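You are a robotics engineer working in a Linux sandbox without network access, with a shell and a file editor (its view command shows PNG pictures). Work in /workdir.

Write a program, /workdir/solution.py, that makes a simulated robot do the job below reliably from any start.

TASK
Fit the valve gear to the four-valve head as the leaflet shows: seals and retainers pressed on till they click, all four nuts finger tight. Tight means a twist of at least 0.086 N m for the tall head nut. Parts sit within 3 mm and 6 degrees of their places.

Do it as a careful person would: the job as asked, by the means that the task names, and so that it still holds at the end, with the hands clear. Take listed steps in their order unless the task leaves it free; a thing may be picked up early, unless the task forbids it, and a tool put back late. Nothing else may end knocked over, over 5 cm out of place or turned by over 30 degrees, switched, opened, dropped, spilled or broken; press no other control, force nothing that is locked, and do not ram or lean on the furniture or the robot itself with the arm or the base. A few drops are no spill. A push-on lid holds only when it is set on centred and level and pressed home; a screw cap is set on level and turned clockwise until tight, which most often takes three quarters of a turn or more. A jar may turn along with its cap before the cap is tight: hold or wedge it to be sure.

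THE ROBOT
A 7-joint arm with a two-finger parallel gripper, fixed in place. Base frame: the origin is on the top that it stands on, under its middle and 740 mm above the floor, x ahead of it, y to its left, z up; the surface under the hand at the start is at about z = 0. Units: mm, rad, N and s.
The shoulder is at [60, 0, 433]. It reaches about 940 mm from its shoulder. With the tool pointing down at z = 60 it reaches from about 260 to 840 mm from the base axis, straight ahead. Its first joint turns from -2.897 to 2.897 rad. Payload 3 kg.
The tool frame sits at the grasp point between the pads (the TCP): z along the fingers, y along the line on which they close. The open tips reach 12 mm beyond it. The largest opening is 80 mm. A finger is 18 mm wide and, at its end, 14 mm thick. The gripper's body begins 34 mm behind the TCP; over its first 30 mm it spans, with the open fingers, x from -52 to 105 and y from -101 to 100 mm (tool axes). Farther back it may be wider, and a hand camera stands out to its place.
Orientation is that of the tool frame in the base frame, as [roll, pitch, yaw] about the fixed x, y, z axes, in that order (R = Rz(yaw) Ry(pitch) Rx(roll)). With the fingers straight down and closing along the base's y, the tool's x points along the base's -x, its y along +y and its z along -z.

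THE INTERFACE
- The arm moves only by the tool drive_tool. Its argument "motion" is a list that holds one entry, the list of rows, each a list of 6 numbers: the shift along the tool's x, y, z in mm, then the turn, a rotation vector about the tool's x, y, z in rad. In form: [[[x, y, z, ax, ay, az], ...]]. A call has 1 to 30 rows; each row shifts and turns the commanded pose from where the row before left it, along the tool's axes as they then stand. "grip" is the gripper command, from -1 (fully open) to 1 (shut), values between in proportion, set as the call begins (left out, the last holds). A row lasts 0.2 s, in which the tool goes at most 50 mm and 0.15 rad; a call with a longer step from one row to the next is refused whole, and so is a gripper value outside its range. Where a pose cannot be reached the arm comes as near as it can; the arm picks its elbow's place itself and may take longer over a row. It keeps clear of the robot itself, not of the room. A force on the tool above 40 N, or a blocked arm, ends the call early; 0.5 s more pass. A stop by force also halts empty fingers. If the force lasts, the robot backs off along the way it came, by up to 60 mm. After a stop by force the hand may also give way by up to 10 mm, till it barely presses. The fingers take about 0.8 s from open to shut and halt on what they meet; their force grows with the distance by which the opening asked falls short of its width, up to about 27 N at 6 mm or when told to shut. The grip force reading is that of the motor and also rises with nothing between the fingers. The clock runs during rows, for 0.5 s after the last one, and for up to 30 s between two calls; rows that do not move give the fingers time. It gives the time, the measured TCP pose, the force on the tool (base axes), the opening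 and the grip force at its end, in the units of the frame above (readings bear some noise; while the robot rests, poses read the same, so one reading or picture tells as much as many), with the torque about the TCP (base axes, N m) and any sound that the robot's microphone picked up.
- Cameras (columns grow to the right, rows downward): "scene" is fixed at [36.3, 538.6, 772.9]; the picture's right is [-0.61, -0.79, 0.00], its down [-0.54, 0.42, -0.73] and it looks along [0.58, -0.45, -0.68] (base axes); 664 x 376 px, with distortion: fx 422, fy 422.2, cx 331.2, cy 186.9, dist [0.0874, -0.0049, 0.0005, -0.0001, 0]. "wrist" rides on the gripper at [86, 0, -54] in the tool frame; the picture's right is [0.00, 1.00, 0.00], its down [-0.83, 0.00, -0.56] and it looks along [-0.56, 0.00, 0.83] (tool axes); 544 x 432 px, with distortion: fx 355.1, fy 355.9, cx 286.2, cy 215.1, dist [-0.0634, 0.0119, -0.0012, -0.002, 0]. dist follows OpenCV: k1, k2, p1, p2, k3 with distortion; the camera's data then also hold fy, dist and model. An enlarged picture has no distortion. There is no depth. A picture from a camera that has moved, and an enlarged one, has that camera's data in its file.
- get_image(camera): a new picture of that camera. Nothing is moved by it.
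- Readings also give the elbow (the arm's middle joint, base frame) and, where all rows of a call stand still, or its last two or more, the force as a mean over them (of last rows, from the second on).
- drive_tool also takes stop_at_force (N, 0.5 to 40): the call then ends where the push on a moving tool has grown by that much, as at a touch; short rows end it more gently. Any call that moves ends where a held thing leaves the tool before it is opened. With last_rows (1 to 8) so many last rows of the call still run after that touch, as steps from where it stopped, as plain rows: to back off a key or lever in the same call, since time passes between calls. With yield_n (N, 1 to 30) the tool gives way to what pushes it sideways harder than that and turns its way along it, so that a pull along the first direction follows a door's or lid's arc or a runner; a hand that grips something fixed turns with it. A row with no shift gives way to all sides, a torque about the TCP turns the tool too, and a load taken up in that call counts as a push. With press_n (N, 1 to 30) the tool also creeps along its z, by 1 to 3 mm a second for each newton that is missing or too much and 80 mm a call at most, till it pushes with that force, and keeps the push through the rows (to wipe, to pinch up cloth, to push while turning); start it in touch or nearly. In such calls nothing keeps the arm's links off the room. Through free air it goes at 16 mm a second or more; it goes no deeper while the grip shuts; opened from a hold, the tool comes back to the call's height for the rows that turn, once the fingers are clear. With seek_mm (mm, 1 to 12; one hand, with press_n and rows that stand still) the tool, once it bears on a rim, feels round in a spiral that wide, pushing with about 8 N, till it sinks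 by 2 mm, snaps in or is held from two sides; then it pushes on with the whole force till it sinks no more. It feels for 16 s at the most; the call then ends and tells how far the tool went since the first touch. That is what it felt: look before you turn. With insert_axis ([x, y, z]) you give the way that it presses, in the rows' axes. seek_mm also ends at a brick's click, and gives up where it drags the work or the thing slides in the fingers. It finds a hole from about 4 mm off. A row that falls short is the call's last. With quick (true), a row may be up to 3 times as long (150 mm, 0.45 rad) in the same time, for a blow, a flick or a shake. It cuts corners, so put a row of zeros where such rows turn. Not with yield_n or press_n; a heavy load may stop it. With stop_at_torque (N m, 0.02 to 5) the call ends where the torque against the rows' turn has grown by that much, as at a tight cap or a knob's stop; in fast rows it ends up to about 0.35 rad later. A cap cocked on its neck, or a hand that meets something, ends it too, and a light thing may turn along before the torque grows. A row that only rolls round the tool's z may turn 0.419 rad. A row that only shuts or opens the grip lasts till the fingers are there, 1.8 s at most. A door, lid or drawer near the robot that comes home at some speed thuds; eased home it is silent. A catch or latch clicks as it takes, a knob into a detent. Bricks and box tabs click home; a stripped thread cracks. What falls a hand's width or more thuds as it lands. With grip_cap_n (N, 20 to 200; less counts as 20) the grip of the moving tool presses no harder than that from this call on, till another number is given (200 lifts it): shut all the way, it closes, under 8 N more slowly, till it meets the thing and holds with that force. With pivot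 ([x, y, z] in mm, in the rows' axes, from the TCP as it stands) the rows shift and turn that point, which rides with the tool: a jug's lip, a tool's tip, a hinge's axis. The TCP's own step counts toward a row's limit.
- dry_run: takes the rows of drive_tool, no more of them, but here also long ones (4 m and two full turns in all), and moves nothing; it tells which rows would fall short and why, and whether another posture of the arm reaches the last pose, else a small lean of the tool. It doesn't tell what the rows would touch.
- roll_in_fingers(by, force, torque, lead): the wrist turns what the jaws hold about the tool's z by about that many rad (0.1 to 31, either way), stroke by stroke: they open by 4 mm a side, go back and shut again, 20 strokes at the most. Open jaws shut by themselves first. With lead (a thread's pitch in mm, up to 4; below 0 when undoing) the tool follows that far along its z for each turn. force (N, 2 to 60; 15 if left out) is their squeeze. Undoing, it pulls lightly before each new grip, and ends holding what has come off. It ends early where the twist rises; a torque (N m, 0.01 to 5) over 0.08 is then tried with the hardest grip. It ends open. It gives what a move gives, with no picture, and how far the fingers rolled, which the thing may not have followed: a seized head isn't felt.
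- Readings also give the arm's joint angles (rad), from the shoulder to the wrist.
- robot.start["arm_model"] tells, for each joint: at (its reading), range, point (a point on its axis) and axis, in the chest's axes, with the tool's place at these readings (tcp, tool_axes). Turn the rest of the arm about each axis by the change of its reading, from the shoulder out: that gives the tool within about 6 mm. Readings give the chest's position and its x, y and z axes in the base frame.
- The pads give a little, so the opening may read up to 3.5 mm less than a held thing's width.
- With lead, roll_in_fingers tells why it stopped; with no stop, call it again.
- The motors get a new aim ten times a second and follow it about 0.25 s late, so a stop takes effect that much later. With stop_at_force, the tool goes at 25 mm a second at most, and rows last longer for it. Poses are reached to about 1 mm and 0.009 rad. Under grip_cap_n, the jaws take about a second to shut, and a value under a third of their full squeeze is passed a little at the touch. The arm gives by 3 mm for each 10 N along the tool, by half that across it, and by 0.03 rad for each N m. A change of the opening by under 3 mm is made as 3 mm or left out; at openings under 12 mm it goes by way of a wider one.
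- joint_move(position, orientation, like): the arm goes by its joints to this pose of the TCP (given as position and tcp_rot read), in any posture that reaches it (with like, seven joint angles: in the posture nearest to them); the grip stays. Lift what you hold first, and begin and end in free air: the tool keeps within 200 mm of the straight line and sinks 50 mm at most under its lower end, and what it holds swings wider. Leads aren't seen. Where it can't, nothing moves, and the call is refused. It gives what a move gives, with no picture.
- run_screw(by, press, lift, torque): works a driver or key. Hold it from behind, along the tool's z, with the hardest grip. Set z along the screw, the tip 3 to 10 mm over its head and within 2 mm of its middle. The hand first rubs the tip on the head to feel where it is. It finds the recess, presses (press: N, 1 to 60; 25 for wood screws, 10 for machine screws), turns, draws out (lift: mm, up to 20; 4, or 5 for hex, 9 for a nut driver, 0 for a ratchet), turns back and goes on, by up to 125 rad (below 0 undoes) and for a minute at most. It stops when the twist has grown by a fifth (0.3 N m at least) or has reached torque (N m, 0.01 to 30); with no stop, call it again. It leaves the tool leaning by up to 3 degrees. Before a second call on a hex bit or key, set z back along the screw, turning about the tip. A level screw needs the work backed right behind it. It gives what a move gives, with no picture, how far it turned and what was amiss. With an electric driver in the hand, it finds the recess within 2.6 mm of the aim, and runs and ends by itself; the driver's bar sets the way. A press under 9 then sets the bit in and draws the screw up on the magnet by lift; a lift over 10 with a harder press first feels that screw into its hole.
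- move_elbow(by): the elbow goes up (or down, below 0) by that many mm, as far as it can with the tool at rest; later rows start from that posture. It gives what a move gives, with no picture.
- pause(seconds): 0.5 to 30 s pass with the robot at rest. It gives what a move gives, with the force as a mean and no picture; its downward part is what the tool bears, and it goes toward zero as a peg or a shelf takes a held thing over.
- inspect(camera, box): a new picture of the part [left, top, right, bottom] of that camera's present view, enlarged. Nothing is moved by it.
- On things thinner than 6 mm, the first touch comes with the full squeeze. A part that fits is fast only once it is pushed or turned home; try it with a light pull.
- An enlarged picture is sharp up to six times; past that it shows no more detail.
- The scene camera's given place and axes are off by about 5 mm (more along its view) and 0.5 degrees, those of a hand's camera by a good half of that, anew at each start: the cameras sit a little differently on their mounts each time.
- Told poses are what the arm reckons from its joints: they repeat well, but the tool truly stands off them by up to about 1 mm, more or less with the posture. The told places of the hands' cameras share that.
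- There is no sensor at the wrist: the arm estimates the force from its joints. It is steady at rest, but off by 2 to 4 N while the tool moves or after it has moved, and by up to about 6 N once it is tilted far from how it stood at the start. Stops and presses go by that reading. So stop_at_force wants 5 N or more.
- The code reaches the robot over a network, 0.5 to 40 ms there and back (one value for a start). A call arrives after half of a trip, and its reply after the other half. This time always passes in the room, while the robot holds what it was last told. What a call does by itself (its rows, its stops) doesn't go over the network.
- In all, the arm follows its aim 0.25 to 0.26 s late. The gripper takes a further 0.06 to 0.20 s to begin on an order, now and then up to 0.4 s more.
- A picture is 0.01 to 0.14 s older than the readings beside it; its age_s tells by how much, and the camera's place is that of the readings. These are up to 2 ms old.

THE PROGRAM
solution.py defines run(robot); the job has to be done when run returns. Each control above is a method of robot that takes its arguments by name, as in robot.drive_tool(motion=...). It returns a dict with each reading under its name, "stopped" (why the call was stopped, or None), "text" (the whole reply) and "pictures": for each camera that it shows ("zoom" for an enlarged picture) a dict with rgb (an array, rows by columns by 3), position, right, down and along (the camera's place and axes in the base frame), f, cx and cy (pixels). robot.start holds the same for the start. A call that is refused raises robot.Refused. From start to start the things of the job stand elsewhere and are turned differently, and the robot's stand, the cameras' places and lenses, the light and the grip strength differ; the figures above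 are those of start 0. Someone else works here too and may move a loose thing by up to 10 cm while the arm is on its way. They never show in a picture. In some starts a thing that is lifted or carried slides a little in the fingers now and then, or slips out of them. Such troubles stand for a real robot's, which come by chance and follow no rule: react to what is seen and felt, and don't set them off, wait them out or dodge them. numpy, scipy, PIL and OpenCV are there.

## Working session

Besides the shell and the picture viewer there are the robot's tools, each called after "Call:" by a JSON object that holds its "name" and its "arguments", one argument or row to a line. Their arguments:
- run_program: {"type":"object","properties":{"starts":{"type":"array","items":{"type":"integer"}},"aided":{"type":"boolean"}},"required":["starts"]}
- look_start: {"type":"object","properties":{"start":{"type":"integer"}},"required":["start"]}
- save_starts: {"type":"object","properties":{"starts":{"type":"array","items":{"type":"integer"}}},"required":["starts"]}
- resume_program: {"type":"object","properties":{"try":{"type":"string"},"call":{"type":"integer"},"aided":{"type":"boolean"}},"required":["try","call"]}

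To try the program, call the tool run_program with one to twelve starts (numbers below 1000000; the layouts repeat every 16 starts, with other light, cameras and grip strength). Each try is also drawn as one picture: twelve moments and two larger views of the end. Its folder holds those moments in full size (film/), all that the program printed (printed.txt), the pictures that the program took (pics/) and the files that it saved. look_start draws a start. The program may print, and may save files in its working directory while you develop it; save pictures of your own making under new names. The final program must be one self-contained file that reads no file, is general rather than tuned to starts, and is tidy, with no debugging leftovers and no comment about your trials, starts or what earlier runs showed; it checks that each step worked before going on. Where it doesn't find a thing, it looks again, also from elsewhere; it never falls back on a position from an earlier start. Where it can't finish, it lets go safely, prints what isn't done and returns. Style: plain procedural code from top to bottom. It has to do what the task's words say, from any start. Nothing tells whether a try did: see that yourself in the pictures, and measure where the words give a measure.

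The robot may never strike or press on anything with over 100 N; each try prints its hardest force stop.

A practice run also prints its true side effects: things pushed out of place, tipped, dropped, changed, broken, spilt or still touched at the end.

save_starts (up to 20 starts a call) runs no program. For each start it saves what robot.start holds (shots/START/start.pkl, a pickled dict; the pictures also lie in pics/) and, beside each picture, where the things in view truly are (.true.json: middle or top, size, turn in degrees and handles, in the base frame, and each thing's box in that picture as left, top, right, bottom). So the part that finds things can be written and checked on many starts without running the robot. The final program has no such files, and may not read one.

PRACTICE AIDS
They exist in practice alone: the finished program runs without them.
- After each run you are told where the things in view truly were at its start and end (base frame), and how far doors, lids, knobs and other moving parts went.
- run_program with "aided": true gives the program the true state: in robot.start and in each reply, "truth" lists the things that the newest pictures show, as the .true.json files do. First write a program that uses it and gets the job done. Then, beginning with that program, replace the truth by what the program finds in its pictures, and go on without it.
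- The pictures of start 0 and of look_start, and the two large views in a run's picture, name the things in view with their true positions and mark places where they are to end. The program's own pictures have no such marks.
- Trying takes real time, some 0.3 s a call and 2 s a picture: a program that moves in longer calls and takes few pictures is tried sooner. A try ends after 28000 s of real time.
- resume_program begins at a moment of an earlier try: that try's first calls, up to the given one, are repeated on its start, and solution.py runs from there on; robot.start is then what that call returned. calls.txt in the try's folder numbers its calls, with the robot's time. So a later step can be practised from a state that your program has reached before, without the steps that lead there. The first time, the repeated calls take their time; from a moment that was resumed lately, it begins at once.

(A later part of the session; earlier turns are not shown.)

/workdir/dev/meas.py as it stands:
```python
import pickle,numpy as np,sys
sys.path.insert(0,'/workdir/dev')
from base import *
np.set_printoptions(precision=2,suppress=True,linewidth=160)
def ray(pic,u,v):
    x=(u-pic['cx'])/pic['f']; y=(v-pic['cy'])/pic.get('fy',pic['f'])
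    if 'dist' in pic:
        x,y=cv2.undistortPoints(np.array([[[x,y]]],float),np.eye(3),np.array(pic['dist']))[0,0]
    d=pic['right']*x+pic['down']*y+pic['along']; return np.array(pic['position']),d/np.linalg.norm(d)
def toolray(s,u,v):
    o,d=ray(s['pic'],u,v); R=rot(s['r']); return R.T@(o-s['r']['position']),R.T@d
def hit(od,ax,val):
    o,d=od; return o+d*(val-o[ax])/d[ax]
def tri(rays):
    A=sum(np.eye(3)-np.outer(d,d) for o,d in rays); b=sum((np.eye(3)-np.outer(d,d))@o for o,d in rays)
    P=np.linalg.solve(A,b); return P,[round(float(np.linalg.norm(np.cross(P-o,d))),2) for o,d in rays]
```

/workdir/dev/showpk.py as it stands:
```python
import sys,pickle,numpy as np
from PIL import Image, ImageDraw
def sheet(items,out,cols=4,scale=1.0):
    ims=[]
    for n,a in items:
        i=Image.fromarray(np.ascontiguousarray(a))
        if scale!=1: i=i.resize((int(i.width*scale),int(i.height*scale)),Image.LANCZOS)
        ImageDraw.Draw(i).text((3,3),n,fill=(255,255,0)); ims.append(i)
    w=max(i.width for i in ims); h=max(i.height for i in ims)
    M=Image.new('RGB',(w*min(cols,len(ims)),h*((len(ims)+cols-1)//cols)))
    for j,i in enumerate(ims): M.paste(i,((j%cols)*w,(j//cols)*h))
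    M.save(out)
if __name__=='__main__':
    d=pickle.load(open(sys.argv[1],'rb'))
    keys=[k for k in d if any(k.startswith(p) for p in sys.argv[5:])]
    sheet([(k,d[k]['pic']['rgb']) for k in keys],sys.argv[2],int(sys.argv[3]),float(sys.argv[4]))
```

Call:
{"name": "run_program", "arguments": {
  "starts": [0,1,2,3],
  "aided": true
}}

```text
start 0: the program ran to its end; ended at 62 s after 73 calls; force stops 0; side effects: none; picture: runs/007_start0/film.png
truly, at the start (base frame, mm): valve spring middle [702.0, 180.0, 17.0], turned -33.0 degrees; valve spring middle [625.0, -116.0, 29.0], turned -119.0 degrees; valve spring middle [875.0, -5.0, 29.0], turned 36.0 degrees; valve spring middle [555.0, 153.0, 29.0], turned -93.0 degrees; camshaft middle [404.0, 48.0, 32.0], turned 172.0 degrees; hollow dowel middle [240.0, 52.0, 20.0], turned -64.0 degrees; hollow dowel middle [471.0, 123.0, 20.0], turned 87.0 degrees; rocker carrier middle [275.0, -40.0, 32.0], turned 180.0 degrees; stem seal middle [436.0, 132.0, 18.0], turned -91.0 degrees; spring retainer middle [783.0, -74.0, 18.0], turned 55.0 degrees; stem seal middle [567.0, -108.0, 18.0], turned 160.0 degrees; spring retainer middle [737.0, -110.0, 18.0], turned 154.0 degrees; stem seal middle [877.0, -96.0, 18.0], turned -39.0 degrees; spring retainer middle [507.0, -115.0, 18.0], turned 158.0 degrees; stem seal middle [832.0, -115.0, 18.0], turned -5.0 degrees; spring retainer middle [796.0, 48.0, 18.0], turned -61.0 degrees
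truly, at the end (base frame, mm): valve spring middle [702.0, 180.0, 17.0], turned -33.0 degrees; valve spring middle [625.0, -116.0, 29.0], turned -119.0 degrees; valve spring middle [875.0, -5.0, 29.0], turned 36.0 degrees; valve spring middle [555.0, 153.0, 29.0], turned -93.0 degrees; camshaft middle [404.0, 48.0, 32.0], turned 172.0 degrees; hollow dowel middle [240.0, 52.0, 20.0], turned -64.0 degrees; hollow dowel middle [471.0, 123.0, 20.0], turned 87.0 degrees; rocker carrier middle [275.0, -40.0, 32.0], turned 180.0 degrees; stem seal middle [436.0, 132.0, 18.0], turned -91.0 degrees; spring retainer middle [783.0, -74.0, 18.0], turned 55.0 degrees; stem seal middle [567.0, -108.0, 18.0], turned 160.0 degrees; spring retainer middle [737.0, -110.0, 18.0], turned 154.0 degrees; stem seal middle [877.0, -96.0, 18.0], turned -39.0 degrees; spring retainer middle [507.0, -115.0, 18.0], turned 158.0 degrees; stem seal middle [832.0, -115.0, 18.0], turned -5.0 degrees; spring retainer middle [796.0, 48.0, 18.0], turned -61.0 degrees
16 []

start 1: the program ran to its end; ended at 55 s after 70 calls; force stops 0; side effects: none; picture: runs/007_start1/film.png
truly, at the start (base frame, mm): valve spring middle [676.0, 264.0, 29.0], turned 11.0 degrees; valve spring middle [686.0, 215.0, 29.0], turned -140.0 degrees; valve spring middle [562.0, 414.0, 29.0], turned -115.0 degrees; valve spring middle [450.0, 165.0, 17.0], turned 74.0 degrees; camshaft middle [264.0, 467.0, 22.0], turned 84.0 degrees; hollow dowel middle [115.0, 431.0, 20.0], turned 116.0 degrees; hollow dowel middle [79.0, 361.0, 8.0], turned -177.0 degrees; rocker carrier middle [175.0, 260.0, 32.0], turned -180.0 degrees; stem seal middle [771.0, 439.0, 18.0], turned -99.0 degrees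; spring retainer middle [305.0, 338.0, 18.0], turned 17.0 degrees; stem seal middle [551.0, 290.0, 18.0], turned -119.0 degrees; spring retainer middle [570.0, 164.0, 6.0], turned 73.0 degrees; stem seal middle [807.0, 179.0, 6.0], turned 53.0 degrees; spring retainer middle [588.0, 245.0, 18.0], turned 107.0 degrees; stem seal middle [633.0, 167.0, 6.0], turned -38.0 degrees; spring retainer middle [740.0, 370.0, 18.0], turned -101.0 degrees
truly, at the end (base frame, mm): valve spring middle [676.0, 264.0, 29.0], turned 11.0 degrees; valve spring middle [686.0, 215.0, 29.0], turned -140.0 degrees; valve spring middle [562.0, 414.0, 29.0], turned -115.0 degrees; valve spring middle [450.0, 165.0, 17.0], turned 74.0 degrees; camshaft middle [264.0, 467.0, 22.0], turned 84.0 degrees; hollow dowel middle [115.0, 431.0, 20.0], turned 116.0 degrees; hollow dowel middle [79.0, 361.0, 8.0], turned -177.0 degrees; rocker carrier middle [175.0, 260.0, 32.0], turned -180.0 degrees; stem seal middle [771.0, 439.0, 18.0], turned -99.0 degrees; spring retainer middle [305.0, 338.0, 18.0], turned 17.0 degrees; stem seal middle [551.0, 290.0, 18.0], turned -119.0 degrees; spring retainer middle [570.0, 164.0, 6.0], turned 73.0 degrees; stem seal middle [807.0, 179.0, 6.0], turned 53.0 degrees; spring retainer middle [588.0, 245.0, 18.0], turned 107.0 degrees; stem seal middle [633.0, 167.0, 6.0], turned -38.0 degrees; spring retainer middle [740.0, 370.0, 18.0], turned -101.0 degrees
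no view [np.float64(445.0), np.float64(315.0), 75]
16 []

start 2: the program ran to its end; ended at 58 s after 73 calls; force stops 0; side effects: none; picture: runs/007_start2/film.png
truly, at the start (base frame, mm): valve spring middle [730.0, 159.0, 29.0], turned 120.0 degrees; valve spring middle [874.0, 117.0, 29.0], turned -115.0 degrees; valve spring middle [811.0, 372.0, 17.0], turned -117.0 degrees; valve spring middle [678.0, 240.0, 29.0], turned -96.0 degrees; camshaft middle [357.0, 140.0, 28.0], turned -1.0 degrees; hollow dowel middle [259.0, 218.0, 20.0], turned -63.0 degrees; hollow dowel middle [417.0, 342.0, 20.0], turned -123.0 degrees; rocker carrier middle [186.0, 333.0, 27.0], turned 26.0 degrees; stem seal middle [711.0, 378.0, 6.0], turned 45.0 degrees; spring retainer middle [726.0, 116.0, 18.0], turned -87.0 degrees; stem seal middle [668.0, 369.0, 6.0], turned -173.0 degrees; spring retainer middle [776.0, 61.0, 6.0], turned 121.0 degrees; stem seal middle [484.0, 374.0, 6.0], turned 53.0 degrees; spring retainer middle [724.0, 72.0, 10.0], turned 54.0 degrees; stem seal middle [608.0, 345.0, 18.0], turned 34.0 degrees; spring retainer middle [825.0, 169.0, 18.0], turned 27.0 degrees
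truly, at the end (base frame, mm): valve spring middle [730.0, 159.0, 29.0], turned 120.0 degrees; valve spring middle [874.0, 117.0, 29.0], turned -115.0 degrees; valve spring middle [811.0, 372.0, 17.0], turned -117.0 degrees; valve spring middle [678.0, 240.0, 29.0], turned -96.0 degrees; camshaft middle [357.0, 140.0, 28.0], turned -1.0 degrees; hollow dowel middle [259.0, 218.0, 20.0], turned -63.0 degrees; hollow dowel middle [417.0, 342.0, 20.0], turned -123.0 degrees; rocker carrier middle [186.0, 333.0, 27.0], turned 26.0 degrees; stem seal middle [711.0, 378.0, 6.0], turned 45.0 degrees; spring retainer middle [726.0, 116.0, 18.0], turned -87.0 degrees; stem seal middle [668.0, 369.0, 6.0], turned -173.0 degrees; spring retainer middle [776.0, 61.0, 6.0], turned 121.0 degrees; stem seal middle [484.0, 374.0, 6.0], turned 53.0 degrees; spring retainer middle [724.0, 72.0, 10.0], turned 54.0 degrees; stem seal middle [608.0, 345.0, 18.0], turned 34.0 degrees; spring retainer middle [825.0, 169.0, 18.0], turned 27.0 degrees
no view [673. 210.  12.]
16 []

start 3: the program ran to its end; ended at 58 s after 69 calls; force stops 0; side effects: none; picture: runs/007_start3/film.png
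truly, at the start (base frame, mm): valve spring middle [598.0, 362.0, 29.0], turned -84.0 degrees; valve spring middle [557.0, 384.0, 29.0], turned 94.0 degrees; valve spring middle [687.0, 113.0, 17.0], turned 77.0 degrees; valve spring middle [477.0, 137.0, 29.0], turned 4.0 degrees; camshaft middle [290.0, 230.0, 35.0], turned 180.0 degrees; hollow dowel middle [354.0, 370.0, 20.0], turned 155.0 degrees; hollow dowel middle [170.0, 114.0, 8.0], turned 171.0 degrees; rocker carrier middle [175.0, 210.0, 32.0], turned 180.0 degrees; stem seal middle [604.0, 117.0, 6.0], turned 43.0 degrees; spring retainer middle [767.0, 327.0, 18.0], turned 139.0 degrees; stem seal middle [418.0, 385.0, 18.0], turned 105.0 degrees; spring retainer middle [421.0, 142.0, 18.0], turned 76.0 degrees; stem seal middle [736.0, 408.0, 18.0], turned 126.0 degrees; spring retainer middle [761.0, 168.0, 18.0], turned -10.0 degrees; stem seal middle [565.0, 323.0, 18.0], turned 166.0 degrees; spring retainer middle [564.0, 152.0, 18.0], turned 12.0 degrees
truly, at the end (base frame, mm): valve spring middle [598.0, 362.0, 29.0], turned -84.0 degrees; valve spring middle [557.0, 384.0, 29.0], turned 94.0 degrees; valve spring middle [687.0, 113.0, 17.0], turned 77.0 degrees; valve spring middle [477.0, 137.0, 29.0], turned 4.0 degrees; camshaft middle [290.0, 230.0, 35.0], turned 180.0 degrees; hollow dowel middle [354.0, 370.0, 20.0], turned 155.0 degrees; rocker carrier middle [175.0, 210.0, 32.0], turned 180.0 degrees; stem seal middle [604.0, 117.0, 6.0], turned 43.0 degrees; spring retainer middle [767.0, 327.0, 18.0], turned 139.0 degrees; stem seal middle [418.0, 385.0, 18.0], turned 105.0 degrees; spring retainer middle [421.0, 142.0, 18.0], turned 76.0 degrees; stem seal middle [736.0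, 408.0, 18.0], turned 126.0 degrees; spring retainer middle [761.0, 168.0, 18.0], turned -10.0 degrees; stem seal middle [565.0, 323.0, 18.0], turned 166.0 degrees; spring retainer middle [564.0, 152.0, 18.0], turned 12.0 degrees; tall head nut middle [481.0, 407.0, 19.0], turned 128.0 degrees
no view [np.float64(455.0), np.float64(270.0), 75]
no view [170. 114.   8.]
17 []
```

```bash
df -h /workdir | tail -1; du -sh /workdir/runs
```

```text
/dev/vda        252G  1.7G   80G   3% /
295M	/workdir/runs
```

Call:
{"name": "run_program", "arguments": {
  "starts": [4,5,6,7,8,9,10,11,12,13,14,15],
  "aided": true
}}

```text
start 4: the program ran to its end; ended at 63 s after 71 calls; force stops 0; side effects: none; picture: runs/008_start4/film.png
truly, at the start (base frame, mm): valve spring middle [274.0, -571.0, 29.0], turned 0.0 degrees; valve spring middle [133.0, -749.0, 29.0], turned -51.0 degrees; valve spring middle [395.0, -412.0, 29.0], turned -37.0 degrees; valve spring middle [402.0, -642.0, 29.0], turned -114.0 degrees; camshaft middle [79.0, -293.0, 16.0], turned 2.0 degrees; hollow dowel middle [139.0, -407.0, 20.0], turned -107.0 degrees; hollow dowel middle [348.0, -108.0, 20.0], turned -152.0 degrees; rocker carrier middle [210.0, -175.0, 32.0], turned 90.0 degrees; stem seal middle [222.0, -734.0, 18.0], turned 89.0 degrees; spring retainer middle [433.0, -572.0, 6.0], turned -81.0 degrees; stem seal middle [110.0, -586.0, 6.0], turned -81.0 degrees; spring retainer middle [388.0, -522.0, 18.0], turned -165.0 degrees; stem seal middle [402.0, -748.0, 18.0], turned -136.0 degrees; spring retainer middle [168.0, -668.0, 18.0], turned -19.0 degrees; stem seal middle [365.0, -656.0, 18.0], turned -86.0 degrees; spring retainer middle [150.0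, -559.0, 18.0], turned -75.0 degrees
truly, at the end (base frame, mm): valve spring middle [274.0, -571.0, 29.0], turned 0.0 degrees; valve spring middle [133.0, -749.0, 29.0], turned -51.0 degrees; valve spring middle [395.0, -412.0, 29.0], turned -37.0 degrees; valve spring middle [402.0, -642.0, 29.0], turned -114.0 degrees; camshaft middle [79.0, -293.0, 16.0], turned 2.0 degrees; hollow dowel middle [139.0, -407.0, 20.0], turned -107.0 degrees; hollow dowel middle [348.0, -108.0, 20.0], turned -152.0 degrees; rocker carrier middle [210.0, -175.0, 32.0], turned 90.0 degrees; stem seal middle [222.0, -734.0, 18.0], turned 89.0 degrees; spring retainer middle [433.0, -572.0, 6.0], turned -81.0 degrees; stem seal middle [110.0, -586.0, 6.0], turned -81.0 degrees; spring retainer middle [388.0, -522.0, 18.0], turned -165.0 degrees; stem seal middle [402.0, -748.0, 18.0], turned -136.0 degrees; spring retainer middle [168.0, -668.0, 18.0], turned -19.0 degrees; stem seal middle [365.0, -656.0, 18.0], turned -86.0 degrees; spring retainer middle [150.0, -559.0, 18.0], turned -75.0 degrees
16 []

start 5: the program ran to its end; ended at 66 s after 77 calls; force stops 0; side effects: none; picture: runs/008_start5/film.png
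truly, at the start (base frame, mm): valve spring middle [665.0, 387.0, 12.0], turned -1.0 degrees; valve spring middle [755.0, 277.0, 29.0], turned -96.0 degrees; valve spring middle [767.0, 47.0, 12.0], turned -180.0 degrees; valve spring middle [650.0, 186.0, 29.0], turned 97.0 degrees; camshaft middle [121.0, 342.0, 22.0], turned 89.0 degrees; hollow dowel middle [371.0, 154.0, 20.0], turned -102.0 degrees; hollow dowel middle [363.0, 70.0, 8.0], turned -30.0 degrees; rocker carrier middle [254.0, 154.0, 32.0], turned 6.0 degrees; stem seal middle [672.0, 70.0, 6.0], turned 55.0 degrees; spring retainer middle [804.0, 316.0, 18.0], turned 116.0 degrees; stem seal middle [809.0, 225.0, 18.0], turned 131.0 degrees; spring retainer middle [820.0, 62.0, 6.0], turned 177.0 degrees; stem seal middle [694.0, 131.0, 18.0], turned -105.0 degrees; spring retainer middle [515.0, 317.0, 18.0], turned -164.0 degrees; stem seal middle [854.0, 235.0, 6.0], turned 52.0 degrees; spring retainer middle [771.0, 134.0, 18.0], turned -67.0 degrees
truly, at the end (base frame, mm): valve spring middle [665.0, 387.0, 12.0], turned -1.0 degrees; valve spring middle [755.0, 277.0, 29.0], turned -96.0 degrees; valve spring middle [767.0, 47.0, 12.0], turned -180.0 degrees; valve spring middle [650.0, 186.0, 29.0], turned 97.0 degrees; camshaft middle [121.0, 342.0, 22.0], turned 89.0 degrees; hollow dowel middle [371.0, 154.0, 20.0], turned -102.0 degrees; hollow dowel middle [363.0, 70.0, 8.0], turned -30.0 degrees; rocker carrier middle [254.0, 154.0, 32.0], turned 6.0 degrees; stem seal middle [672.0, 70.0, 6.0], turned 55.0 degrees; spring retainer middle [804.0, 316.0, 18.0], turned 116.0 degrees; stem seal middle [809.0, 225.0, 18.0], turned 131.0 degrees; spring retainer middle [820.0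, 62.0, 6.0], turned 177.0 degrees; stem seal middle [694.0, 131.0, 18.0], turned -105.0 degrees; spring retainer middle [515.0, 317.0, 18.0], turned -164.0 degrees; stem seal middle [854.0, 235.0, 6.0], turned 52.0 degrees; spring retainer middle [771.0, 134.0, 18.0], turned -67.0 degrees
17 []

start 6: the program ran to its end; ended at 51 s after 72 calls; force stops 0; side effects: none; picture: runs/008_start6/film.png
truly, at the start (base frame, mm): valve spring middle [560.0, 4.0, 29.0], turned 57.0 degrees; valve spring middle [523.0, -279.0, 29.0], turned 17.0 degrees; valve spring middle [660.0, -447.0, 29.0], turned -63.0 degrees; valve spring middle [725.0, -239.0, 29.0], turned -58.0 degrees; camshaft middle [269.0, 167.0, 22.0], turned 40.0 degrees; hollow dowel middle [468.0, 47.0, 20.0], turned 82.0 degrees; hollow dowel middle [368.0, 236.0, 8.0], turned -93.0 degrees; rocker carrier middle [245.0, -39.0, 27.0], turned -37.0 degrees; stem seal middle [639.0, -295.0, 18.0], turned 31.0 degrees; spring retainer middle [545.0, 51.0, 8.0], turned -50.0 degrees; stem seal middle [510.0, -319.0, 18.0], turned -3.0 degrees; spring retainer middle [558.0, -364.0, 18.0], turned 113.0 degrees; stem seal middle [618.0, -10.0, 6.0], turned 6.0 degrees; spring retainer middle [641.0, -198.0, 18.0], turned 174.0 degrees; stem seal middle [476.0, -258.0, 18.0], turned -180.0 degrees; spring retainer middle [607.0, -396.0, 18.0], turned 79.0 degrees
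truly, at the end (base frame, mm): valve spring middle [560.0, 4.0, 29.0], turned 57.0 degrees; valve spring middle [523.0, -279.0, 29.0], turned 17.0 degrees; valve spring middle [660.0, -447.0, 29.0], turned -63.0 degrees; valve spring middle [725.0, -239.0, 29.0], turned -58.0 degrees; camshaft middle [269.0, 167.0, 22.0], turned 40.0 degrees; hollow dowel middle [468.0, 47.0, 20.0], turned 82.0 degrees; hollow dowel middle [368.0, 236.0, 8.0], turned -93.0 degrees; rocker carrier middle [245.0, -39.0, 27.0], turned -37.0 degrees; stem seal middle [639.0, -295.0, 18.0], turned 31.0 degrees; spring retainer middle [545.0, 51.0, 8.0], turned -50.0 degrees; stem seal middle [510.0, -319.0, 18.0], turned -3.0 degrees; spring retainer middle [558.0, -364.0, 18.0], turned 113.0 degrees; stem seal middle [618.0, -10.0, 6.0], turned 6.0 degrees; spring retainer middle [641.0, -198.0, 18.0], turned 174.0 degrees; stem seal middle [476.0, -258.0, 18.0], turned -180.0 degrees; spring retainer middle [607.0, -396.0, 18.0], turned 79.0 degrees
no view [np.float64(495.0), np.float64(-115.0), 75]
16 []

start 7: the program ran to its end; ended at 63 s after 73 calls; force stops 0; side effects: none; picture: runs/008_start7/film.png
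truly, at the start (base frame, mm): valve spring middle [374.0, -333.0, 17.0], turned -71.0 degrees; valve spring middle [222.0, -717.0, 29.0], turned -83.0 degrees; valve spring middle [54.0, -518.0, 11.0], turned 91.0 degrees; valve spring middle [179.0, -713.0, 29.0], turned -54.0 degrees; camshaft middle [367.0, -121.0, 22.0], turned -24.0 degrees; hollow dowel middle [64.0, -370.0, 6.0], turned -90.0 degrees; hollow dowel middle [379.0, -206.0, 8.0], turned 99.0 degrees; rocker carrier middle [160.0, -175.0, 32.0], turned 90.0 degrees; stem seal middle [203.0, -780.0, 18.0], turned -13.0 degrees; spring retainer middle [325.0, -567.0, 18.0], turned 126.0 degrees; stem seal middle [232.0, -675.0, 18.0], turned 140.0 degrees; spring retainer middle [379.0, -764.0, 6.0], turned -154.0 degrees; stem seal middle [349.0, -371.0, 18.0], turned -89.0 degrees; spring retainer middle [190.0, -595.0, 18.0], turned 116.0 degrees; stem seal middle [233.0, -771.0, 18.0], turned 10.0 degrees; spring retainer middle [377.0, -589.0, 6.0], turned 132.0 degrees
truly, at the end (base frame, mm): valve spring middle [374.0, -333.0, 17.0], turned -71.0 degrees; valve spring middle [222.0, -717.0, 29.0], turned -83.0 degrees; valve spring middle [54.0, -518.0, 11.0], turned 91.0 degrees; valve spring middle [179.0, -713.0, 29.0], turned -54.0 degrees; camshaft middle [367.0, -121.0, 22.0], turned -24.0 degrees; hollow dowel middle [64.0, -370.0, 6.0], turned -90.0 degrees; hollow dowel middle [379.0, -206.0, 8.0], turned 99.0 degrees; rocker carrier middle [160.0, -175.0, 32.0], turned 90.0 degrees; stem seal middle [203.0, -780.0, 18.0], turned -13.0 degrees; spring retainer middle [325.0, -567.0, 18.0], turned 126.0 degrees; stem seal middle [232.0, -675.0, 18.0], turned 140.0 degrees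; spring retainer middle [379.0, -764.0, 6.0], turned -154.0 degrees; stem seal middle [349.0, -371.0, 18.0], turned -89.0 degrees; spring retainer middle [190.0, -595.0, 18.0], turned 116.0 degrees; stem seal middle [233.0, -771.0, 18.0], turned 10.0 degrees; spring retainer middle [377.0, -589.0, 6.0], turned 132.0 degrees
16 []

start 8: the program ran to its end; ended at 54 s after 72 calls; force stops 0; side effects: none; picture: runs/008_start8/film.png
truly, at the start (base frame, mm): valve spring middle [556.0, 438.0, 11.0], turned -2.0 degrees; valve spring middle [647.0, 245.0, 29.0], turned 139.0 degrees; valve spring middle [612.0, 116.0, 17.0], turned -91.0 degrees; valve spring middle [612.0, 314.0, 29.0], turned 0.0 degrees; camshaft middle [340.0, 230.0, 35.0], turned 180.0 degrees; hollow dowel middle [381.0, 381.0, 20.0], turned 69.0 degrees; hollow dowel middle [544.0, 368.0, 20.0], turned -164.0 degrees; rocker carrier middle [225.0, 210.0, 32.0], turned -180.0 degrees; stem seal middle [428.0, 405.0, 18.0], turned -155.0 degrees; spring retainer middle [353.0, 418.0, 11.0], turned 4.0 degrees; stem seal middle [736.0, 265.0, 18.0], turned -36.0 degrees; spring retainer middle [781.0, 424.0, 6.0], turned -40.0 degrees; stem seal middle [815.0, 199.0, 18.0], turned -69.0 degrees; spring retainer middle [815.0, 329.0, 18.0], turned -95.0 degrees; stem seal middle [702.0, 391.0, 18.0], turned -153.0 degrees; spring retainer middle [686.0, 303.0, 18.0], turned 29.0 degrees
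truly, at the end (base frame, mm): valve spring middle [556.0, 438.0, 11.0], turned -2.0 degrees; valve spring middle [647.0, 245.0, 29.0], turned 139.0 degrees; valve spring middle [612.0, 116.0, 17.0], turned -91.0 degrees; valve spring middle [612.0, 314.0, 29.0], turned 0.0 degrees; camshaft middle [340.0, 230.0, 35.0], turned 180.0 degrees; hollow dowel middle [381.0, 381.0, 20.0], turned 69.0 degrees; hollow dowel middle [544.0, 368.0, 20.0], turned -164.0 degrees; rocker carrier middle [225.0, 210.0, 32.0], turned -180.0 degrees; stem seal middle [428.0, 405.0, 18.0], turned -155.0 degrees; spring retainer middle [353.0, 418.0, 11.0], turned 4.0 degrees; stem seal middle [736.0, 265.0, 18.0], turned -36.0 degrees; spring retainer middle [781.0, 424.0, 6.0], turned -40.0 degrees; stem seal middle [815.0, 199.0, 18.0], turned -69.0 degrees; spring retainer middle [815.0, 329.0, 18.0], turned -95.0 degrees; stem seal middle [702.0, 391.0, 18.0], turned -153.0 degrees; spring retainer middle [686.0, 303.0, 18.0], turned 29.0 degrees
no view [np.float64(485.0), np.float64(270.0), 75]
16 []

start 9: the program ran to its end; ended at 56 s after 70 calls; force stops 0; side effects: none; picture: runs/008_start9/film.png
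truly, at the start (base frame, mm): valve spring middle [535.0, -368.0, 17.0], turned 159.0 degrees; valve spring middle [591.0, -69.0, 29.0], turned 173.0 degrees; valve spring middle [793.0, -165.0, 11.0], turned -45.0 degrees; valve spring middle [754.0, -351.0, 29.0], turned 137.0 degrees; camshaft middle [296.0, 179.0, 22.0], turned 33.0 degrees; hollow dowel middle [385.0, -197.0, 20.0], turned 125.0 degrees; hollow dowel middle [510.0, 91.0, 6.0], turned -45.0 degrees; rocker carrier middle [260.0, -40.0, 32.0], turned 12.0 degrees; stem seal middle [471.0, 102.0, 18.0], turned -21.0 degrees; spring retainer middle [344.0, -181.0, 6.0], turned 132.0 degrees; stem seal middle [823.0, -280.0, 18.0], turned -78.0 degrees; spring retainer middle [583.0, -237.0, 18.0], turned -118.0 degrees; stem seal middle [797.0, -302.0, 18.0], turned 129.0 degrees; spring retainer middle [675.0, -107.0, 18.0], turned 173.0 degrees; stem seal middle [599.0, -21.0, 18.0], turned 47.0 degrees; spring retainer middle [620.0, -470.0, 6.0], turned -73.0 degrees
truly, at the end (base frame, mm): valve spring middle [535.0, -368.0, 17.0], turned 159.0 degrees; valve spring middle [591.0, -69.0, 29.0], turned 173.0 degrees; valve spring middle [793.0, -165.0, 11.0], turned -45.0 degrees; valve spring middle [754.0, -351.0, 29.0], turned 137.0 degrees; camshaft middle [296.0, 179.0, 22.0], turned 33.0 degrees; hollow dowel middle [385.0, -197.0, 20.0], turned 125.0 degrees; hollow dowel middle [510.0, 91.0, 6.0], turned -45.0 degrees; rocker carrier middle [260.0, -40.0, 32.0], turned 12.0 degrees; stem seal middle [471.0, 102.0, 18.0], turned -21.0 degrees; spring retainer middle [344.0, -181.0, 6.0], turned 132.0 degrees; stem seal middle [823.0, -280.0, 18.0], turned -78.0 degrees; spring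 retainer middle [583.0, -237.0, 18.0], turned -118.0 degrees; stem seal middle [797.0, -302.0, 18.0], turned 129.0 degrees; spring retainer middle [675.0, -107.0, 18.0], turned 173.0 degrees; stem seal middle [599.0, -21.0, 18.0], turned 47.0 degrees; spring retainer middle [620.0, -470.0, 6.0], turned -73.0 degrees
no view [np.float64(510.0), np.float64(-120.0), 75]
16 []

start 10: the program ran to its end; ended at 64 s after 70 calls; force stops 0; side effects: none; picture: runs/008_start10/film.png
truly, at the start (base frame, mm): valve spring middle [467.0, -88.0, 29.0], turned -67.0 degrees; valve spring middle [254.0, 40.0, 29.0], turned 4.0 degrees; valve spring middle [196.0, -13.0, 11.0], turned 135.0 degrees; valve spring middle [448.0, 55.0, 29.0], turned 176.0 degrees; camshaft middle [764.0, 194.0, 24.0], turned 147.0 degrees; hollow dowel middle [634.0, 244.0, 20.0], turned -164.0 degrees; hollow dowel middle [636.0, 448.0, 20.0], turned 70.0 degrees; rocker carrier middle [696.0, 400.0, 32.0], turned 45.0 degrees; stem seal middle [617.0, 67.0, 18.0], turned 135.0 degrees; spring retainer middle [268.0, 111.0, 6.0], turned 136.0 degrees; stem seal middle [327.0, 94.0, 18.0], turned -113.0 degrees; spring retainer middle [374.0, -176.0, 6.0], turned -145.0 degrees; stem seal middle [286.0, -34.0, 18.0], turned 153.0 degrees; spring retainer middle [583.0, -18.0, 6.0], turned 96.0 degrees; stem seal middle [388.0, -133.0, 18.0], turned -153.0 degrees; spring retainer middle [397.0, 197.0, 18.0], turned 122.0 degrees
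truly, at the end (base frame, mm): valve spring middle [467.0, -88.0, 29.0], turned -67.0 degrees; valve spring middle [254.0, 40.0, 29.0], turned 4.0 degrees; valve spring middle [196.0, -13.0, 11.0], turned 135.0 degrees; valve spring middle [448.0, 55.0, 29.0], turned 176.0 degrees; camshaft middle [764.0, 194.0, 24.0], turned 147.0 degrees; hollow dowel middle [634.0, 244.0, 20.0], turned -164.0 degrees; hollow dowel middle [636.0, 448.0, 20.0], turned 70.0 degrees; rocker carrier middle [696.0, 400.0, 32.0], turned 45.0 degrees; stem seal middle [617.0, 67.0, 18.0], turned 135.0 degrees; spring retainer middle [268.0, 111.0, 6.0], turned 136.0 degrees; stem seal middle [327.0, 94.0, 18.0], turned -113.0 degrees; spring retainer middle [374.0, -176.0, 6.0], turned -145.0 degrees; stem seal middle [286.0, -34.0, 18.0], turned 153.0 degrees; spring retainer middle [583.0, -18.0, 6.0], turned 96.0 degrees; stem seal middle [388.0, -133.0, 18.0], turned -153.0 degrees; tall head nut middle [791.0, 410.0, 19.0], turned -44.0 degrees
no view [196. -13.  11.]
17 []

start 11: the program ran to its end; ended at 67 s after 71 calls; force stops 0; side effects: none; picture: runs/008_start11/film.png
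truly, at the start (base frame, mm): valve spring middle [552.0, -438.0, 29.0], turned -157.0 degrees; valve spring middle [381.0, -311.0, 29.0], turned 21.0 degrees; valve spring middle [532.0, -526.0, 11.0], turned -42.0 degrees; valve spring middle [594.0, -418.0, 29.0], turned -75.0 degrees; camshaft middle [272.0, -191.0, 34.0], turned -43.0 degrees; hollow dowel middle [442.0, -83.0, 20.0], turned -16.0 degrees; hollow dowel middle [526.0, -102.0, 20.0], turned -66.0 degrees; rocker carrier middle [312.0, -19.0, 32.0], turned -133.0 degrees; stem seal middle [402.0, -106.0, 18.0], turned 6.0 degrees; spring retainer middle [725.0, -436.0, 18.0], turned 46.0 degrees; stem seal middle [517.0, -51.0, 6.0], turned 119.0 degrees; stem seal middle [663.0, -239.0, 18.0], turned -119.0 degrees; spring retainer middle [817.0, -353.0, 6.0], turned -21.0 degrees; stem seal middle [711.0, -249.0, 6.0], turned 173.0 degrees; spring retainer middle [707.0, -341.0, 18.0], turned -175.0 degrees; tall head nut middle [340.0, -264.0, 19.0], turned 76.0 degrees
truly, at the end (base frame, mm): valve spring middle [552.0, -438.0, 29.0], turned -157.0 degrees; valve spring middle [381.0, -311.0, 29.0], turned 21.0 degrees; valve spring middle [532.0, -526.0, 11.0], turned -42.0 degrees; valve spring middle [594.0, -418.0, 29.0], turned -75.0 degrees; camshaft middle [272.0, -191.0, 34.0], turned -43.0 degrees; hollow dowel middle [442.0, -83.0, 20.0], turned -16.0 degrees; hollow dowel middle [526.0, -102.0, 20.0], turned -66.0 degrees; rocker carrier middle [312.0, -19.0, 32.0], turned -133.0 degrees; stem seal middle [402.0, -106.0, 18.0], turned 6.0 degrees; spring retainer middle [725.0, -436.0, 18.0], turned 46.0 degrees; stem seal middle [517.0, -51.0, 6.0], turned 119.0 degrees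; stem seal middle [663.0, -239.0, 18.0], turned -119.0 degrees; spring retainer middle [817.0, -353.0, 6.0], turned -21.0 degrees; stem seal middle [711.0, -249.0, 6.0], turned 173.0 degrees; spring retainer middle [707.0, -341.0, 18.0], turned -175.0 degrees; tall head nut middle [340.0, -264.0, 19.0], turned 76.0 degrees
17 []

start 12: the program ran to its end; ended at 60 s after 75 calls; force stops 0; side effects: none; picture: runs/008_start12/film.png
truly, at the start (base frame, mm): valve spring middle [640.0, -392.0, 29.0], turned -12.0 degrees; valve spring middle [662.0, -343.0, 29.0], turned 168.0 degrees; valve spring middle [626.0, -70.0, 11.0], turned -45.0 degrees; valve spring middle [669.0, -469.0, 17.0], turned -89.0 degrees; camshaft middle [239.0, 142.0, 22.0], turned 17.0 degrees; hollow dowel middle [511.0, -62.0, 20.0], turned 133.0 degrees; hollow dowel middle [354.0, 129.0, 20.0], turned -122.0 degrees; rocker carrier middle [237.0, -11.0, 32.0], turned 135.0 degrees; stem seal middle [482.0, 6.0, 18.0], turned -158.0 degrees; spring retainer middle [610.0, -297.0, 18.0], turned 2.0 degrees; stem seal middle [511.0, -384.0, 18.0], turned 158.0 degrees; spring retainer middle [755.0, -295.0, 18.0], turned -59.0 degrees; stem seal middle [599.0, -217.0, 18.0], turned 14.0 degrees; spring retainer middle [783.0, -356.0, 6.0], turned 130.0 degrees; stem seal middle [558.0, -404.0, 18.0], turned 76.0 degrees; spring retainer middle [739.0, -400.0, 6.0], turned -21.0 degrees
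truly, at the end (base frame, mm): valve spring middle [640.0, -392.0, 29.0], turned -12.0 degrees; valve spring middle [662.0, -343.0, 29.0], turned 168.0 degrees; valve spring middle [626.0, -70.0, 11.0], turned -45.0 degrees; valve spring middle [669.0, -469.0, 17.0], turned -89.0 degrees; camshaft middle [239.0, 142.0, 22.0], turned 17.0 degrees; hollow dowel middle [511.0, -62.0, 20.0], turned 133.0 degrees; hollow dowel middle [354.0, 129.0, 20.0], turned -122.0 degrees; rocker carrier middle [237.0, -11.0, 32.0], turned 135.0 degrees; stem seal middle [482.0, 6.0, 18.0], turned -158.0 degrees; spring retainer middle [610.0, -297.0, 18.0], turned 2.0 degrees; stem seal middle [511.0, -384.0, 18.0], turned 158.0 degrees; spring retainer middle [755.0, -295.0, 18.0], turned -59.0 degrees; stem seal middle [599.0, -217.0, 18.0], turned 14.0 degrees; spring retainer middle [783.0, -356.0, 6.0], turned 130.0 degrees; stem seal middle [558.0, -404.0, 18.0], turned 76.0 degrees; tall head nut middle [553.0, -18.0, 7.0], turned 145.0 degrees
no view [237. -11.  32.]
17 []

start 13: the program ran to its end; ended at 67 s after 71 calls; force stops 0; side effects: none; picture: runs/008_start13/film.png
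truly, at the start (base frame, mm): valve spring middle [427.0, 64.0, 17.0], turned -105.0 degrees; valve spring middle [759.0, 133.0, 29.0], turned 53.0 degrees; valve spring middle [489.0, 85.0, 29.0], turned -170.0 degrees; valve spring middle [533.0, 82.0, 29.0], turned 74.0 degrees; camshaft middle [460.0, 333.0, 28.0], turned 107.0 degrees; hollow dowel middle [273.0, 71.0, 8.0], turned -72.0 degrees; hollow dowel middle [380.0, 108.0, 20.0], turned -150.0 degrees; rocker carrier middle [122.0, 311.0, 28.0], turned 5.0 degrees; stem seal middle [711.0, 229.0, 18.0], turned 27.0 degrees; spring retainer middle [820.0, 282.0, 18.0], turned -102.0 degrees; stem seal middle [550.0, 310.0, 18.0], turned 170.0 degrees; spring retainer middle [573.0, 386.0, 6.0], turned -70.0 degrees; stem seal middle [612.0, 345.0, 18.0], turned 70.0 degrees; spring retainer middle [775.0, 377.0, 6.0], turned 43.0 degrees; stem seal middle [632.0, 87.0, 18.0], turned 105.0 degrees; spring retainer middle [810.0, 102.0, 18.0], turned -115.0 degrees
truly, at the end (base frame, mm): valve spring middle [759.0, 133.0, 29.0], turned 53.0 degrees; camshaft middle [460.0, 333.0, 28.0], turned 107.0 degrees; hollow dowel middle [273.0, 71.0, 8.0], turned -72.0 degrees; hollow dowel middle [380.0, 108.0, 20.0], turned -150.0 degrees; rocker carrier middle [122.0, 311.0, 28.0], turned 5.0 degrees; stem seal middle [711.0, 229.0, 18.0], turned 27.0 degrees; spring retainer middle [820.0, 282.0, 18.0], turned -102.0 degrees; stem seal middle [550.0, 310.0, 18.0], turned 170.0 degrees; spring retainer middle [573.0, 386.0, 6.0], turned -70.0 degrees; stem seal middle [612.0, 345.0, 18.0], turned 70.0 degrees; spring retainer middle [775.0, 377.0, 6.0], turned 43.0 degrees; spring retainer middle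 [810.0, 102.0, 18.0], turned -115.0 degrees; tall head nut middle [269.0, 246.0, 19.0], turned 54.0 degrees; tall head nut middle [210.0, 140.0, 19.0], turned 106.0 degrees; tall head nut middle [195.0, 215.0, 19.0], turned 48.0 degrees; tall head nut middle [374.0, 152.0, 19.0], turned -66.0 degrees
16 []

start 14: the program ran to its end; ended at 60 s after 70 calls; force stops 0; side effects: none; picture: runs/008_start14/film.png
truly, at the start (base frame, mm): valve spring middle [586.0, 117.0, 29.0], turned -180.0 degrees; valve spring middle [612.0, 202.0, 29.0], turned 86.0 degrees; valve spring middle [550.0, 358.0, 29.0], turned -142.0 degrees; valve spring middle [771.0, 284.0, 29.0], turned 155.0 degrees; camshaft middle [290.0, 180.0, 35.0], turned 180.0 degrees; hollow dowel middle [485.0, 353.0, 20.0], turned -154.0 degrees; hollow dowel middle [285.0, 355.0, 20.0], turned 63.0 degrees; rocker carrier middle [209.0, 109.0, 27.0], turned -174.0 degrees; stem seal middle [759.0, 81.0, 18.0], turned -157.0 degrees; spring retainer middle [703.0, 282.0, 18.0], turned -43.0 degrees; stem seal middle [371.0, 65.0, 6.0], turned 48.0 degrees; spring retainer middle [753.0, 354.0, 18.0], turned 144.0 degrees; stem seal middle [798.0, 129.0, 6.0], turned -90.0 degrees; spring retainer middle [767.0, 191.0, 18.0], turned 11.0 degrees; stem seal middle [714.0, 110.0, 18.0], turned 67.0 degrees; spring retainer middle [722.0, 67.0, 6.0], turned -81.0 degrees
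truly, at the end (base frame, mm): valve spring middle [586.0, 117.0, 29.0], turned -180.0 degrees; valve spring middle [612.0, 202.0, 29.0], turned 86.0 degrees; valve spring middle [550.0, 358.0, 29.0], turned -142.0 degrees; valve spring middle [771.0, 284.0, 29.0], turned 155.0 degrees; camshaft middle [290.0, 180.0, 35.0], turned 180.0 degrees; hollow dowel middle [485.0, 353.0, 20.0], turned -154.0 degrees; hollow dowel middle [285.0, 355.0, 20.0], turned 63.0 degrees; rocker carrier middle [209.0, 109.0, 27.0], turned -174.0 degrees; stem seal middle [759.0, 81.0, 18.0], turned -157.0 degrees; spring retainer middle [703.0, 282.0, 18.0], turned -43.0 degrees; stem seal middle [371.0, 65.0, 6.0], turned 48.0 degrees; spring retainer middle [753.0, 354.0, 18.0], turned 144.0 degrees; stem seal middle [798.0, 129.0, 6.0], turned -90.0 degrees; spring retainer middle [767.0, 191.0, 18.0], turned 11.0 degrees; stem seal middle [714.0, 110.0, 18.0], turned 67.0 degrees; spring retainer middle [722.0, 67.0, 6.0], turned -81.0 degrees
no view [np.float64(445.0), np.float64(225.0), 75]
16 []

start 15: the program ran to its end; ended at 74 s after 74 calls; force stops 0; side effects: none; picture: runs/008_start15/film.png
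truly, at the start (base frame, mm): valve spring middle [430.0, 150.0, 29.0], turned 58.0 degrees; valve spring middle [588.0, 381.0, 29.0], turned -133.0 degrees; valve spring middle [498.0, 91.0, 11.0], turned 0.0 degrees; valve spring middle [549.0, 103.0, 11.0], turned -179.0 degrees; camshaft middle [325.0, 157.0, 28.0], turned 167.0 degrees; hollow dowel middle [298.0, 282.0, 20.0], turned 26.0 degrees; hollow dowel middle [144.0, 396.0, 20.0], turned -143.0 degrees; rocker carrier middle [225.0, 210.0, 32.0], turned -180.0 degrees; stem seal middle [838.0, 324.0, 18.0], turned -177.0 degrees; spring retainer middle [607.0, 144.0, 18.0], turned -92.0 degrees; stem seal middle [661.0, 318.0, 18.0], turned 48.0 degrees; spring retainer middle [760.0, 428.0, 6.0], turned 46.0 degrees; stem seal middle [860.0, 169.0, 6.0], turned -69.0 degrees; spring retainer middle [620.0, 299.0, 18.0], turned 128.0 degrees; stem seal middle [470.0, 398.0, 18.0], turned -126.0 degrees; spring retainer middle [664.0, 396.0, 18.0], turned 36.0 degrees
truly, at the end (base frame, mm): valve spring middle [430.0, 150.0, 29.0], turned 58.0 degrees; valve spring middle [588.0, 381.0, 29.0], turned -133.0 degrees; valve spring middle [498.0, 91.0, 11.0], turned 0.0 degrees; valve spring middle [549.0, 103.0, 11.0], turned -179.0 degrees; camshaft middle [325.0, 157.0, 28.0], turned 167.0 degrees; hollow dowel middle [298.0, 282.0, 20.0], turned 26.0 degrees; hollow dowel middle [144.0, 396.0, 20.0], turned -143.0 degrees; rocker carrier middle [225.0, 210.0, 32.0], turned -180.0 degrees; stem seal middle [838.0, 324.0, 18.0], turned -177.0 degrees; spring retainer middle [607.0, 144.0, 18.0], turned -92.0 degrees; stem seal middle [661.0, 318.0, 18.0], turned 48.0 degrees; spring retainer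 middle [760.0, 428.0, 6.0], turned 46.0 degrees; stem seal middle [860.0, 169.0, 6.0], turned -69.0 degrees; spring retainer middle [620.0, 299.0, 18.0], turned 128.0 degrees; stem seal middle [470.0, 398.0, 18.0], turned -126.0 degrees; spring retainer middle [664.0, 396.0, 18.0], turned 36.0 degrees
16 []
```

```bash
cd /workdir; mkdir -p data; for i in $(seq 0 15); do cp $(ls runs/00[78]_start$i/survey.pkl) data/s$i.pkl; done; python3 - <<'EOF'
import sys; sys.path.insert(0,'dev')
from meas import *
from showpk import sheet
d=pickle.load(open('data/s2.pkl','rb'))
sheet([(k,d[k]['pic']['rgb']) for k in ['sv0','sv1','sv2','sv0_0','sv0_1','sv0_2','sv0_3','sv1_3','head0','head1','head2','head3']],'/tmp/m.png',4,0.9)
EOF
```

```text
(no output)
```

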